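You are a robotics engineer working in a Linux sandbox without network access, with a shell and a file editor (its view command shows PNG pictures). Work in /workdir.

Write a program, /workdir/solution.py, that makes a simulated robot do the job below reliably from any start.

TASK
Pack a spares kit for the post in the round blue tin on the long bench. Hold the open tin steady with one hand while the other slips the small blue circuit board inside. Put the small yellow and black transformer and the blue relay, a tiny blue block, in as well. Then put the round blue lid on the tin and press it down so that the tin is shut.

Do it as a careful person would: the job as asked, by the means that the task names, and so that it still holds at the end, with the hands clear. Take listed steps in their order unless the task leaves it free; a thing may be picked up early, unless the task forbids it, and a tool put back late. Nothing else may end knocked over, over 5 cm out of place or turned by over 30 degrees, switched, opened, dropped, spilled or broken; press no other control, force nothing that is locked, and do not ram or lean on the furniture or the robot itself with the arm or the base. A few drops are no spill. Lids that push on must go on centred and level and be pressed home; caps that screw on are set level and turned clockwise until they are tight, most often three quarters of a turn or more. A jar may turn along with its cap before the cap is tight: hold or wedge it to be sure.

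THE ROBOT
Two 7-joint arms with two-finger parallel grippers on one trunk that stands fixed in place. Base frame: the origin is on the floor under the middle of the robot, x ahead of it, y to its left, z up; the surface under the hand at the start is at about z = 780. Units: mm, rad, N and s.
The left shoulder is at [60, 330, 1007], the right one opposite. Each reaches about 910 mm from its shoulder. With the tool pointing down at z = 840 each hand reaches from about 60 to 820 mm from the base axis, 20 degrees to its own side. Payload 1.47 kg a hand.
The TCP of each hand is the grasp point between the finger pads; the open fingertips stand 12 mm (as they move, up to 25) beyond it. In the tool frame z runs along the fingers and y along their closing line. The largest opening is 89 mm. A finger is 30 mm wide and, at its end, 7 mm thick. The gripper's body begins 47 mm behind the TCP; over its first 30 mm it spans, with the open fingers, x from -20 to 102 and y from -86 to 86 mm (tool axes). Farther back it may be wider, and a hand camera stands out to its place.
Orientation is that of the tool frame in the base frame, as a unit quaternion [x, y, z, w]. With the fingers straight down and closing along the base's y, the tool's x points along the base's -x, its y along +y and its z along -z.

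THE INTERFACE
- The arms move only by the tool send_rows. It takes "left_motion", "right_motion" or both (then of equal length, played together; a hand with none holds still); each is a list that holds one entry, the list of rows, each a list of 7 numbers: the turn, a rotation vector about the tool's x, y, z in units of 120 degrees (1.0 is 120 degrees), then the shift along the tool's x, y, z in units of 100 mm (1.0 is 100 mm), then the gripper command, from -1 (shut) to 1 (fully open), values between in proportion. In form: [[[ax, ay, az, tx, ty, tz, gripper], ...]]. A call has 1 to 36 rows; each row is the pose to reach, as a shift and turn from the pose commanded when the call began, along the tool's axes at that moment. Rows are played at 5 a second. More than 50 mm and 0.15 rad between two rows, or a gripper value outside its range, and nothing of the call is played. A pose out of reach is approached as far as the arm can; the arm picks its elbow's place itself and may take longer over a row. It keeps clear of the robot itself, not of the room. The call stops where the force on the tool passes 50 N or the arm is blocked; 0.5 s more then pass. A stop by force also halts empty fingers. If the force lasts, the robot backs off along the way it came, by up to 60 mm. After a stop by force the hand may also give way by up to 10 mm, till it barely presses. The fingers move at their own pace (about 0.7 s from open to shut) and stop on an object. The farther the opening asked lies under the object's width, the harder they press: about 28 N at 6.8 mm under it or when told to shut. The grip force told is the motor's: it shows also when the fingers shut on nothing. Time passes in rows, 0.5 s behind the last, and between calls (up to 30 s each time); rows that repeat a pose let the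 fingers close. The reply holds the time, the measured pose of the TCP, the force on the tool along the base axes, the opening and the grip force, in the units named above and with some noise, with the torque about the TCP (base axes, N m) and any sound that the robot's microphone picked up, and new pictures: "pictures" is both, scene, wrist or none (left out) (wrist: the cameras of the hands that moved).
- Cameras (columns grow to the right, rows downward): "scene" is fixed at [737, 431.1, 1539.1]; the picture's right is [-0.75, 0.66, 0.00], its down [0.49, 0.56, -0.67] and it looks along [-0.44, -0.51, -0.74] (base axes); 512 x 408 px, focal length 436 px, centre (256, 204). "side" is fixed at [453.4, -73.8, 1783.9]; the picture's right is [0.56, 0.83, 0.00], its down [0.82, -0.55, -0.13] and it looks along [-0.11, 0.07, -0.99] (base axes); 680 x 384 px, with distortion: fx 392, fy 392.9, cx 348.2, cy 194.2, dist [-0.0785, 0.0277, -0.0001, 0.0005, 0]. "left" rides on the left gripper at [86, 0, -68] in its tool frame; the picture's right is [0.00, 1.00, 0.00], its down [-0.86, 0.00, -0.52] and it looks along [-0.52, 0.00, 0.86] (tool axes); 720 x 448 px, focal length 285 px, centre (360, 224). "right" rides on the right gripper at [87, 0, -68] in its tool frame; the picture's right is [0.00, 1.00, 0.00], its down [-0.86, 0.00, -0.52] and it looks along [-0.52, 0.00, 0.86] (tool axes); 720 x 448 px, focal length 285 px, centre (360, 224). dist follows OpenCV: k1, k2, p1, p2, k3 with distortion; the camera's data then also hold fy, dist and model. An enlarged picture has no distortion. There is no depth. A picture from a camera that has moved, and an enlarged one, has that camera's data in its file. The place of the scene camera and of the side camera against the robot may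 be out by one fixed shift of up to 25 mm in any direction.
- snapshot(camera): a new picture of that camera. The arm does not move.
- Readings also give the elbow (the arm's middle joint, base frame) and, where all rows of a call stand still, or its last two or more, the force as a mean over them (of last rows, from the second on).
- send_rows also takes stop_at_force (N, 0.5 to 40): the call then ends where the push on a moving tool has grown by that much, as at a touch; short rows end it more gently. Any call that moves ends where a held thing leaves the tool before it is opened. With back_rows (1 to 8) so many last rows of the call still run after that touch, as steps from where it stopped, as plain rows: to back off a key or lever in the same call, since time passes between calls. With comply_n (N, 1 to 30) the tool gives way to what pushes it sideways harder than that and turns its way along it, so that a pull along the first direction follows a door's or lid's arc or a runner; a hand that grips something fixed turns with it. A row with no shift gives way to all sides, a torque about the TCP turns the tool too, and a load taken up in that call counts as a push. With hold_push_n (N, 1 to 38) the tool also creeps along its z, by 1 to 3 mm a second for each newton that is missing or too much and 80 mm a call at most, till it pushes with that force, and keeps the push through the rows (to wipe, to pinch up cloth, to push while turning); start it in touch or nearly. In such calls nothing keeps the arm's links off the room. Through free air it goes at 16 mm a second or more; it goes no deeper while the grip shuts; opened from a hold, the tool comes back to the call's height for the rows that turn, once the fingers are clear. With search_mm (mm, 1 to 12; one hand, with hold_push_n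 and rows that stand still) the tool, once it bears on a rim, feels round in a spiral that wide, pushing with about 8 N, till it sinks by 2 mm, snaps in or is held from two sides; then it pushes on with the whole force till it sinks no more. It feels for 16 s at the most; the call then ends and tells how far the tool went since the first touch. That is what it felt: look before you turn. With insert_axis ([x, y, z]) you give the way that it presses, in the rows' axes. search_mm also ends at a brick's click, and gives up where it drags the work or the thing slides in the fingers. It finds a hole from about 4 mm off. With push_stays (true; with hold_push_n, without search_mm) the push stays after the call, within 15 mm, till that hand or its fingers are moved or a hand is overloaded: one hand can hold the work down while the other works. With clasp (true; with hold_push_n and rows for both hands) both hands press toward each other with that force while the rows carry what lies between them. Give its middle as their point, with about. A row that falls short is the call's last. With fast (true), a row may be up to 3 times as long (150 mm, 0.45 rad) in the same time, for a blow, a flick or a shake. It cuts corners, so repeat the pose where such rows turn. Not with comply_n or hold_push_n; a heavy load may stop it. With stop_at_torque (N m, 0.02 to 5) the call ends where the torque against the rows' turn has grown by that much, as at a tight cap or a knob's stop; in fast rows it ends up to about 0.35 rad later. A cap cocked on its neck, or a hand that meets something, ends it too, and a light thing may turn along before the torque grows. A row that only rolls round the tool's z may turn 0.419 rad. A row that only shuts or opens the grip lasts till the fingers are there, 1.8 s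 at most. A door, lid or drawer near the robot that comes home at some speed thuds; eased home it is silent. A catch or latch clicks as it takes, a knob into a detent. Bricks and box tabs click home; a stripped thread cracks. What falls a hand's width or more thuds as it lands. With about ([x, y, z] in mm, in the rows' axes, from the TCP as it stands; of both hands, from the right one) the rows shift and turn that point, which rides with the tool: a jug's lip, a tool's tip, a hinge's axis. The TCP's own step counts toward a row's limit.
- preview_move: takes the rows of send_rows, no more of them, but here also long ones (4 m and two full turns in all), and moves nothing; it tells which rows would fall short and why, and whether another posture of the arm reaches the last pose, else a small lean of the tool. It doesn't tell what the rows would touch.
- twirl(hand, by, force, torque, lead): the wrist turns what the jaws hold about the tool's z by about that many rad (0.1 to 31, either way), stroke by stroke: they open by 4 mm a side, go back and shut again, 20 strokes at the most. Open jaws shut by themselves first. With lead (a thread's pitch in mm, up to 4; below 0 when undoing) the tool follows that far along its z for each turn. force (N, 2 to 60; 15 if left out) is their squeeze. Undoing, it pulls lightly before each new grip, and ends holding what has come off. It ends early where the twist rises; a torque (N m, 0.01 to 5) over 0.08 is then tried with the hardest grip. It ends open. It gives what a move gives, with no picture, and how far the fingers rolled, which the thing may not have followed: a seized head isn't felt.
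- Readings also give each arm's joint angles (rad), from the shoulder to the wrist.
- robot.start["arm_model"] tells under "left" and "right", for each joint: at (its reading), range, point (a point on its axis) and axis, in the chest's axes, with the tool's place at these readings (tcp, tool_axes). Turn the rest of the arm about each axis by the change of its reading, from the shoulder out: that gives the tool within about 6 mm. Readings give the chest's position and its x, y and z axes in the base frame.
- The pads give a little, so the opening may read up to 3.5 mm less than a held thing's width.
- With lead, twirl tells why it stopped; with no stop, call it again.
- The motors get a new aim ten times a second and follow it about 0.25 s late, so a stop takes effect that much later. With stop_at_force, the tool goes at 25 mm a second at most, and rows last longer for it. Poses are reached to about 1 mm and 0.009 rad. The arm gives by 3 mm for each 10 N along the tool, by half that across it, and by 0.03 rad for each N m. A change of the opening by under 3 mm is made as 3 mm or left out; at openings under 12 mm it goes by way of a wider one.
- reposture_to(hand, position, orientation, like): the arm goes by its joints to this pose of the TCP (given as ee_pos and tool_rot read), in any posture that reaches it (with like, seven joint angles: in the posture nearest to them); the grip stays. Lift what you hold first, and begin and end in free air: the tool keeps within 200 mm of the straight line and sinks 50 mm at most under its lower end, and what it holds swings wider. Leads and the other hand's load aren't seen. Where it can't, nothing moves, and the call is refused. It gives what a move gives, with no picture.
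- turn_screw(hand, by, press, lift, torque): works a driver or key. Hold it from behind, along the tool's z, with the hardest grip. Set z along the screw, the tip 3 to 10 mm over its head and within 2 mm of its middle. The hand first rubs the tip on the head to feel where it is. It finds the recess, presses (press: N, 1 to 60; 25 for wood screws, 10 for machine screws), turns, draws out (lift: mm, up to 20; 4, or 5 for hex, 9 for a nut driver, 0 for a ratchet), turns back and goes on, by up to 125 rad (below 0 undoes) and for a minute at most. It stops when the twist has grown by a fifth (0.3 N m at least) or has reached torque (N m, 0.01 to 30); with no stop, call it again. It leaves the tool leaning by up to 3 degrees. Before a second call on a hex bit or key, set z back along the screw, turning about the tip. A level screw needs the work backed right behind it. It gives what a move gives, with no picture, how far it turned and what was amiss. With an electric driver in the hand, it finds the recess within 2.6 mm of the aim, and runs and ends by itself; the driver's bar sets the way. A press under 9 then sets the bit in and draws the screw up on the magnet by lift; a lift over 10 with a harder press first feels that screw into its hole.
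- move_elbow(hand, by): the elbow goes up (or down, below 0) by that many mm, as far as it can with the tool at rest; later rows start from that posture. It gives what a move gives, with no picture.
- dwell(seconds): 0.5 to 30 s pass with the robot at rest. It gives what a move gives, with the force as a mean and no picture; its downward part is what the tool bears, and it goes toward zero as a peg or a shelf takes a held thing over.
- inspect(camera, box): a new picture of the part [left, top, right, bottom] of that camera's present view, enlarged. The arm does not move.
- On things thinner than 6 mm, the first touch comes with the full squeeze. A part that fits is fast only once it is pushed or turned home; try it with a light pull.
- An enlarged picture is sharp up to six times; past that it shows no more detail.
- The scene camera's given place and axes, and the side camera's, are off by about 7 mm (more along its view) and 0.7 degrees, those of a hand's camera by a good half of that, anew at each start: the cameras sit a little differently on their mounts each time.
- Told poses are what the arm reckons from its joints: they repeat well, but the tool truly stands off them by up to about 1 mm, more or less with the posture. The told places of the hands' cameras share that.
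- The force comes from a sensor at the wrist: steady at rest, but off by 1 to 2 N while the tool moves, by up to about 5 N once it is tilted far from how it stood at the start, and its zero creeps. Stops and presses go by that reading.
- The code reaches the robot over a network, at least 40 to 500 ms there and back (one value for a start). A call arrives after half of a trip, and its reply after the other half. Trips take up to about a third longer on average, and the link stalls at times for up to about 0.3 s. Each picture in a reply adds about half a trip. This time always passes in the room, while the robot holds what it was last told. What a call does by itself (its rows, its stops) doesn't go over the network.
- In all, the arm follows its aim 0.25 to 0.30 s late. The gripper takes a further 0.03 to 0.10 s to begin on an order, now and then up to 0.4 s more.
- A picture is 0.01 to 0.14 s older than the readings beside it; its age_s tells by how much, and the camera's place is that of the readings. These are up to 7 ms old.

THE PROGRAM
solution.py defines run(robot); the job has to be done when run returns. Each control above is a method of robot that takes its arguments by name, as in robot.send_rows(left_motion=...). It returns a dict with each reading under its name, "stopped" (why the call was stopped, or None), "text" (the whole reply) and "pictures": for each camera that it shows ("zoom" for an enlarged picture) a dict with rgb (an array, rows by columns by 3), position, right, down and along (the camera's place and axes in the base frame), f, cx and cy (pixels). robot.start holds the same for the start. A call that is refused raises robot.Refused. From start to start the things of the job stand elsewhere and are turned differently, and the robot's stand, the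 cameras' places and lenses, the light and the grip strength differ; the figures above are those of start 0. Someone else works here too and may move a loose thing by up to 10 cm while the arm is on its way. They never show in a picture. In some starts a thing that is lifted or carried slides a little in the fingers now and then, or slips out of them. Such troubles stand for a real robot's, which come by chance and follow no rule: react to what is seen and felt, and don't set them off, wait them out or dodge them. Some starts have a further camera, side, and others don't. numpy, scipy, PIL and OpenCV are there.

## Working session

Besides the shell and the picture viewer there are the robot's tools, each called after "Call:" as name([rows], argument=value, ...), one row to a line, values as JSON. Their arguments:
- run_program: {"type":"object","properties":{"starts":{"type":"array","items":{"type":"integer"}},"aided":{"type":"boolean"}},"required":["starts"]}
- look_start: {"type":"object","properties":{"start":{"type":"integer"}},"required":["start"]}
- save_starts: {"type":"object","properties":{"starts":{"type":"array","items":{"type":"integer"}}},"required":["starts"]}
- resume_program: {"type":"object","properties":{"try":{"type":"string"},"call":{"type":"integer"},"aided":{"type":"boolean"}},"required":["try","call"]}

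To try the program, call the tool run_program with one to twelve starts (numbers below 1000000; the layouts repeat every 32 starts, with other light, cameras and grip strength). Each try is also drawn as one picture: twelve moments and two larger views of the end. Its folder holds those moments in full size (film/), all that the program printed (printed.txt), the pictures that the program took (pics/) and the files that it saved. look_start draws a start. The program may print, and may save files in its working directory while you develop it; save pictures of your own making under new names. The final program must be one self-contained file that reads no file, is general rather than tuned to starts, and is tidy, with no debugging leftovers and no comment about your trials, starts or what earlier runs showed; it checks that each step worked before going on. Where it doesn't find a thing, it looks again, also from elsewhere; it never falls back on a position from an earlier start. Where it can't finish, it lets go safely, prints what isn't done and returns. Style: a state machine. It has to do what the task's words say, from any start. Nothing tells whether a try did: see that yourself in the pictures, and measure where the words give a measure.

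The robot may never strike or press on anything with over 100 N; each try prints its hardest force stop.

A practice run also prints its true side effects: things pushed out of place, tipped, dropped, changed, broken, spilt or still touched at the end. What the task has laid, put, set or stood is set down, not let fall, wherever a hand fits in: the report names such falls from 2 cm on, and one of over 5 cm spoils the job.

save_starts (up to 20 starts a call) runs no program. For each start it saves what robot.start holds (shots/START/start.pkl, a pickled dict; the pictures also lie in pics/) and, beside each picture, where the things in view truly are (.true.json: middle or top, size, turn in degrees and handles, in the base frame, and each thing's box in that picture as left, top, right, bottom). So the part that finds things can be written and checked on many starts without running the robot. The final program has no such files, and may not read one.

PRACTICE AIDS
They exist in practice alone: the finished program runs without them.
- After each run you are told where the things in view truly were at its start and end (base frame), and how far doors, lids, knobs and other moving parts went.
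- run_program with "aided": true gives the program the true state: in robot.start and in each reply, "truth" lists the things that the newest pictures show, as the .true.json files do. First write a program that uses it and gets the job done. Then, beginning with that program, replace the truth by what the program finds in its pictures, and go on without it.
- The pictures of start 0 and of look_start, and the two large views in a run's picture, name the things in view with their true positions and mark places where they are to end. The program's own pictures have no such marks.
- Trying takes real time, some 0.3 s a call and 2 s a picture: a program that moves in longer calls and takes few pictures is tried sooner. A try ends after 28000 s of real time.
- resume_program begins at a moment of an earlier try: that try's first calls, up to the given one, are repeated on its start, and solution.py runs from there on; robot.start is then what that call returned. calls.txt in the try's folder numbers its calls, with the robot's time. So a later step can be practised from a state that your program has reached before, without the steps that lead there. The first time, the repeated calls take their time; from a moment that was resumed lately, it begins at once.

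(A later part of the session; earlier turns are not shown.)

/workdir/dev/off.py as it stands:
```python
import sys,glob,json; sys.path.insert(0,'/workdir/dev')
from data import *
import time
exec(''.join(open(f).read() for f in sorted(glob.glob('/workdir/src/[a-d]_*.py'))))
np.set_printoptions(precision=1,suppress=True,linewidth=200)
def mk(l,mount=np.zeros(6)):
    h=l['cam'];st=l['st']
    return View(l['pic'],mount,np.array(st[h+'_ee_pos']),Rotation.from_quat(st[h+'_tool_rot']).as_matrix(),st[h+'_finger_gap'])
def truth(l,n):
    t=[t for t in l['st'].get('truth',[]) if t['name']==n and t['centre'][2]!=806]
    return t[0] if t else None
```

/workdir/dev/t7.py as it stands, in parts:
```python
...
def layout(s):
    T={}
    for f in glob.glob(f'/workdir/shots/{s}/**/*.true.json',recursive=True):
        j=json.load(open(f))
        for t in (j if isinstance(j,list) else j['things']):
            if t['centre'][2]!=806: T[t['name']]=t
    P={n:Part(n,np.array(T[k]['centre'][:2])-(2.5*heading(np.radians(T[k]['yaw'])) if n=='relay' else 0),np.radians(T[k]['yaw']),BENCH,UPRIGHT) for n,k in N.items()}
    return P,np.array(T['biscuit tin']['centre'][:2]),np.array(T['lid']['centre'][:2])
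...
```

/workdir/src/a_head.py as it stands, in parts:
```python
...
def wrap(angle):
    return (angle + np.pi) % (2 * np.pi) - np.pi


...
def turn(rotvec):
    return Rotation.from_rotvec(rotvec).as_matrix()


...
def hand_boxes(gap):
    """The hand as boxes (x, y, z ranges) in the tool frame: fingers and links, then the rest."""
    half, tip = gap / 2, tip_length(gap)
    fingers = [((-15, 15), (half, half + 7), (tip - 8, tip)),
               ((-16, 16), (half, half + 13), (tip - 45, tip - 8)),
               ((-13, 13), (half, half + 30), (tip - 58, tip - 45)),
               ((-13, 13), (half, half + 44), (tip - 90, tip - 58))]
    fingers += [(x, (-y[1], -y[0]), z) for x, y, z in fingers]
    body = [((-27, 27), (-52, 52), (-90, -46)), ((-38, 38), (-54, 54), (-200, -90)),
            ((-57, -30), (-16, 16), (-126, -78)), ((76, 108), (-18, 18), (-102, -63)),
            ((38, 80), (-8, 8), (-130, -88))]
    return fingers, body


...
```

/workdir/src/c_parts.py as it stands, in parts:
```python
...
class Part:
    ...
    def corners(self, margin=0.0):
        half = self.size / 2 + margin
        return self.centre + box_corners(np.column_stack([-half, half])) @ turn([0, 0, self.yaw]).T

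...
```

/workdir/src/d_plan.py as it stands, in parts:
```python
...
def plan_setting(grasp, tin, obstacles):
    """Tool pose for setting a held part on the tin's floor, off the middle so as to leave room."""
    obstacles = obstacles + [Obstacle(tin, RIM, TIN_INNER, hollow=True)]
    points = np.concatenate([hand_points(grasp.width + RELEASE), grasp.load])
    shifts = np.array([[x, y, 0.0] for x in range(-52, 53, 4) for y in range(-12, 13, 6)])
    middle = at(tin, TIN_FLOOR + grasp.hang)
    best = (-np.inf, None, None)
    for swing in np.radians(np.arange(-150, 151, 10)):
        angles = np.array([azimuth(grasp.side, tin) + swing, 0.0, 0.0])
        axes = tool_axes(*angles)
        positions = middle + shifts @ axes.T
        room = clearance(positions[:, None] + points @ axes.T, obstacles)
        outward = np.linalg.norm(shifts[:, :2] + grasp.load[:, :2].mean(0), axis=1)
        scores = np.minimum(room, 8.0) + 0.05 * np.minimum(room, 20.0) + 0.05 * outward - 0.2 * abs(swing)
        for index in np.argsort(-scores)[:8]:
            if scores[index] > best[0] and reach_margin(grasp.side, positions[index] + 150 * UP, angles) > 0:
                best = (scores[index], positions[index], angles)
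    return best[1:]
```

```bash
cd /workdir; python - <<'E'
p='src/a_head.py'; s=open(p).read()
s=s.replace('''               ((-13, 13), (half, half + 30), (tip - 58, tip - 45)),
               ((-13, 13), (half, half + 44), (tip - 90, tip - 58))]''','''               ((-13, 13), (half, half + 32), (tip - 90, tip - 45)),
               ((-5, 5), (half, 58 + gap / 3), (tip - 95, tip - 60))]''')
s=s.replace('''    body = [((-27, 27), (-52, 52), (-90, -46)), ((-38, 38), (-54, 54), (-200, -90)),
            ((-57, -30), (-16, 16), (-126, -78)), ((76, 108), (-18, 18), (-102, -63)),
            ((38, 80), (-8, 8), (-130, -88))]''','''    body = [((-21, 21), (-46, 46), (-62, -46)), ((-27, 27), (-52, 52), (-90, -62)),
            ((-38, 38), (-54, 54), (-200, -90)), ((-57, -30), (-16, 16), (-126, -78)),
            ((76, 108), (-18, 18), (-102, -63)), ((38, 80), (-8, 8), (-130, -88))]''')
open(p,'w').write(s)
p='src/d_plan.py'; s=open(p).read()
s=s.replace("for x in range(-52, 53, 4) for y in range(-12, 13, 6)","for x in range(-56, 57, 4) for y in (-8, -4, 0, 4, 8)")
open(p,'w').write(s)
p='dev/t7.py'; s=open(p).read()
s=s.replace("    P={n:Part","    T.setdefault('yellow pot',dict(centre=np.array(T['lid']['centre'])-[0,490,0],yaw=0))\n    P={n:Part")
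open(p,'w').write(s)
E
cd dev; python t7.py
```

```text
 0 | b l op20 w60 sl -0 p0 room 44 set 5.5 r 28 sep 335 phi  -99 hr 58 d 377 | t r op20 w34 sl  0 p0 room 63 set 3.3 r 48 | r r op20 w16 sl  0 p0 room 62 set 5.5 r 52 2.7s
 1 | b l op20 w60 sl  0 p0 room 22 set 5.5 r 28 sep 288 phi  -94 hr 38 d 336 | t l op20 w34 sl  0 p0 room 99 set 3.3 r 48 | r r op20 w16 sl -0 p0 room 62 set 5.5 r 52 2.7s
 2 | b r op20 w60 sl -0 p0 room 44 set 5.5 r 28 sep 155 phi  101 hr 99 d 244 | t l op20 w34 sl -0 p0 room 65 set 3.3 r 48 | r l op20 w16 sl -0 p0 room 44 set 5.5 r 52 2.6s
 3 | b l op20 w60 sl  0 p0 room 65 set 5.5 r 28 sep 234 phi  -97 hr 40 d 266 | t l op20 w34 sl -0 p0 room 40 set 3.3 r 48 | r r op20 w16 sl -0 p0 room 99 set 5.2 r 52 2.7s
 4 | b l op20 w60 sl -0 p0 room 18 set 5.5 r 28 sep 233 phi  -98 hr 76 d 243 | t r op20 w34 sl  0 p0 room 84 set 3.3 r 48 | r r op20 w16 sl  0 p0 room 99 set 5.5 r 52 2.7s
 5 | b l op20 w60 sl  0 p0 room 47 set 5.5 r 28 sep 397 phi -100 hr 29 d 430 | t l op20 w34 sl -0 p0 room 53 set 3.3 r 48 | r r op20 w16 sl -0 p0 room 42 set 5.5 r 52 2.7s
 6 | b l op20 w60 sl -0 p0 room 48 set 5.5 r 28 sep 282 phi -105 hr 50 d 293 | t r op20 w34 sl  0 p0 room 99 set 3.3 r 48 | r r op20 w16 sl  5 p12 room 14 set 5.5 r 57 2.8s
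 7 | b r op20 w60 sl  7 p0 room 11 set 3.2 r 31 sep 198 phi   87 hr 99 d 245 | t l op20 w34 sl -0 p0 room 37 set 3.3 r 48 | r l op20 w16 sl  0 p0 room 95 set 6.1 r 48 2.7s
 8 | b l op20 w60 sl  0 p0 room 35 set 5.5 r 28 sep 276 phi -127 hr 19 d 308 | t l op20 w34 sl  0 p0 room 46 set 3.3 r 48 | r r op20 w16 sl -0 p0 room 62 set 5.2 r 52 2.7s
 9 | b l op20 w60 sl -0 p0 room 99 set 5.5 r 28 sep 313 phi  -93 hr 31 d 354 | t r op20 w34 sl -0 p0 room 84 set 3.3 r 48 | r r op20 w16 sl  0 p0 room 76 set 5.5 r 52 2.7s
10 | b l op20 w60 sl -0 p0 room 10 set 5.5 r 28 sep 367 phi -112 hr 16 d 368 | t l op20 w34 sl  0 p0 room 99 set 3.3 r 48 | r r op20 w16 sl  0 p0 room 17 set 5.5 r 52 2.7s
11 | b l op20 w60 sl  0 p0 room 74 set 5.5 r 28 sep 304 phi -103 hr 25 d 318 | t l op20 w34 sl  0 p0 room 99 set 3.3 r 48 | r r op20 w16 sl -0 p0 room 45 set 5.5 r 52 2.8s
12 | b l op20 w60 sl -0 p0 room 58 set 5.5 r 28 sep 244 phi  -96 hr 23 d 307 | t l op20 w34 sl -0 p0 room 99 set 3.3 r 48 | r r op20 w16 sl  0 p0 room 36 set 5.5 r 52 2.8s
13 | b r op20 w60 sl  0 p0 room 32 set 5.5 r 28 sep 303 phi   86 hr 99 d 363 | t l op20 w34 sl  0 p0 room 51 set 3.3 r 48 | r r op20 w16 sl -0 p0 room 56 set 5.5 r 52 2.7s
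14 | b r op20 w60 sl -0 p0 room 34 set 5.5 r 28 sep 219 phi   86 hr 99 d 243 | t l op20 w34 sl -0 p0 room 27 set 3.3 r 48 | r r op20 w16 sl  0 p0 room 30 set 5.5 r 52 2.8s
15 | b l op20 w60 sl  0 p0 room 65 set 5.5 r 28 sep 271 phi -100 hr 51 d 304 | t l op20 w34 sl -0 p0 room 60 set 3.3 r 48 | r r op20 w16 sl -0 p0 room 79 set 5.5 r 52 2.8s
16 | b r op20 w60 sl  0 p0 room 97 set 5.5 r 28 sep 295 phi   86 hr 99 d 340 | t l op20 w34 sl  0 p0 room 89 set 3.3 r 48 | r r op20 w28 sl  0 p0 room 27 set 4.9 r 48 2.8s
17 | b r op20 w60 sl -0 p0 room 65 set 5.5 r 28 sep 163 phi   78 hr 99 d 266 | t l op20 w34 sl -0 p0 room 99 set 3.3 r 48 | r r op20 w16 sl  0 p0 room 99 set 5.5 r 52 2.7s
18 | b l op20 w60 sl -0 p0 room 19 set 5.5 r 28 sep 303 phi  -93 hr 26 d 336 | t l op20 w34 sl  0 p0 room 53 set 3.3 r 48 | r r op20 w16 sl  0 p0 room 20 set 5.5 r 52 2.7s
19 | b l op20 w60 sl  0 p0 room 64 set 5.5 r 28 sep 255 phi -113 hr 15 d 291 | t l op20 w34 sl  0 p0 room 16 set 3.3 r 48 | r r op20 w16 sl -0 p0 room 30 set 5.5 r 52 2.7s
20 | b l op20 w60 sl  0 p0 room 72 set 5.5 r 28 sep 224 phi  -94 hr 21 d 268 | t l op20 w34 sl -0 p0 room 99 set 3.3 r 48 | r r op20 w16 sl  0 p0 room 99 set 5.3 r 52 2.8s
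21 | b r op20 w60 sl -0 p0 room 67 set 5.5 r 28 sep 221 phi   90 hr 99 d 256 | t l op20 w34 sl  0 p0 room 23 set 3.3 r 48 | r r op20 w16 sl  0 p0 room 99 set 5.5 r 52 2.8s
22 | b l op20 w60 sl -0 p0 room 60 set 5.5 r 28 sep 343 phi  -98 hr 33 d 376 | t l op20 w34 sl  0 p0 room 99 set 3.3 r 48 | r r op20 w16 sl -0 p0 room 20 set 5.4 r 52 2.8s
23 | b r op20 w60 sl -0 p0 room 81 set 5.5 r 28 sep 242 phi   86 hr 99 d 291 | t r op20 w34 sl  0 p0 room 35 set 3.3 r 48 | r l op20 w16 sl  0 p0 room 60 set 5.3 r 52 2.7s
24 | b r op20 w60 sl -0 p0 room 39 set 5.5 r 28 sep 126 phi  105 hr 83 d 244 | t l op20 w34 sl -7 p0 room 16 set 5.0 r 51 | r r op20 w16 sl  0 p0 room 95 set 5.5 r 52 2.7s
25 | b l op20 w60 sl  0 p0 room 76 set 5.5 r 28 sep 255 phi  -96 hr 49 d 289 | t l op20 w34 sl -0 p0 room 67 set 3.3 r 48 | r r op20 w16 sl  0 p0 room 75 set 5.2 r 52 2.7s
26 | b l op20 w60 sl -0 p0 room 43 set 5.5 r 28 sep 268 phi  -99 hr 21 d 304 | t l op20 w34 sl  0 p0 room 99 set 3.3 r 48 | r r op20 w16 sl  0 p0 room 99 set 5.5 r 52 2.7s
27 | b r op20 w60 sl -0 p0 room 39 set 5.5 r 28 sep 275 phi   81 hr 99 d 345 | t r op20 w34 sl -0 p0 room 99 set 3.3 r 48 | r r op20 w16 sl -0 p0 room 19 set 5.5 r 52 2.7s
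28 | b l op9 w60 sl  7 p0 room -4 set 3.7 r 31 sep 247 phi  -98 hr 31 d 283 | t r op20 w34 sl  0 p0 room 99 set 3.3 r 48 | r r op20 w16 sl -0 p0 room 99 set 5.5 r 52 2.7s
29 | b r op20 w60 sl  0 p0 room 20 set 5.5 r 28 sep 247 phi   77 hr 99 d 294 | t l op20 w34 sl -0 p0 room 99 set 3.3 r 48 | r r op20 w28 sl -0 p0 room 47 set 4.9 r 48 2.7s
30 | b r op20 w60 sl -0 p0 room 64 set 5.5 r 28 sep 175 phi   80 hr 99 d 269 | t l op20 w34 sl  0 p0 room 87 set 3.3 r 48 | r r op20 w16 sl -0 p0 room 83 set 5.5 r 52 2.9s
31 | b l op20 w60 sl 14 p0 room 10 set 1.9 r 34 sep 220 phi  -99 hr 21 d 231 | t l op20 w34 sl -0 p0 room 61 set 5.6 r 44 | r r op20 w16 sl  0 p0 room 45 set 5.5 r 52 2.8s
```

```bash
cd /workdir/dev; python - <<'E'
from t7 import *
for s in (28,31,7,10,4,29):
    P,tin,lid=layout(s)
    b=P['board']; R=turn([0,0,b.yaw])[:2,:2]
    for n in('relay','transformer'):
        print(s,n,'corners in board frame',((P[n].corners()[::2,:2]-b.xy)@R).round().tolist(),'yaw',np.degrees(wrap(P[n].yaw-b.yaw)).round())
E
```

```text
28 relay corners in board frame [[-4.0, -45.0], [7.0, -57.0], [-25.0, -64.0], [-14.0, -76.0]] yaw -137.0
28 transformer corners in board frame [[-58.0, 107.0], [-28.0, 124.0], [-38.0, 70.0], [-8.0, 87.0]] yaw -61.0
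31 relay corners in board frame [[199.0, 38.0], [203.0, 23.0], [172.0, 30.0], [176.0, 15.0]] yaw -164.0
31 transformer corners in board frame [[-168.0, 38.0], [-165.0, 4.0], [-210.0, 34.0], [-207.0, 0.0]] yaw -175.0
7 relay corners in board frame [[-12.0, -64.0], [-21.0, -77.0], [-34.0, -48.0], [-44.0, -61.0]] yaw 144.0
7 transformer corners in board frame [[-52.0, -122.0], [-57.0, -156.0], [-94.0, -116.0], [-99.0, -150.0]] yaw 172.0
10 relay corners in board frame [[382.0, -14.0], [374.0, -28.0], [358.0, -0.0], [350.0, -14.0]] yaw 150.0
10 transformer corners in board frame [[23.0, 116.0], [46.0, 90.0], [-8.0, 88.0], [14.0, 63.0]] yaw -139.0
4 relay corners in board frame [[140.0, 17.0], [147.0, 2.0], [115.0, 5.0], [121.0, -9.0]] yaw -155.0
4 transformer corners in board frame [[61.0, 100.0], [50.0, 68.0], [21.0, 113.0], [10.0, 81.0]] yaw 162.0
29 relay corners in board frame [[-43.0, 88.0], [-28.0, 83.0], [-52.0, 61.0], [-36.0, 56.0]] yaw -107.0
29 transformer corners in board frame [[56.0, 340.0], [89.0, 330.0], [45.0, 299.0], [78.0, 290.0]] yaw -106.0
```

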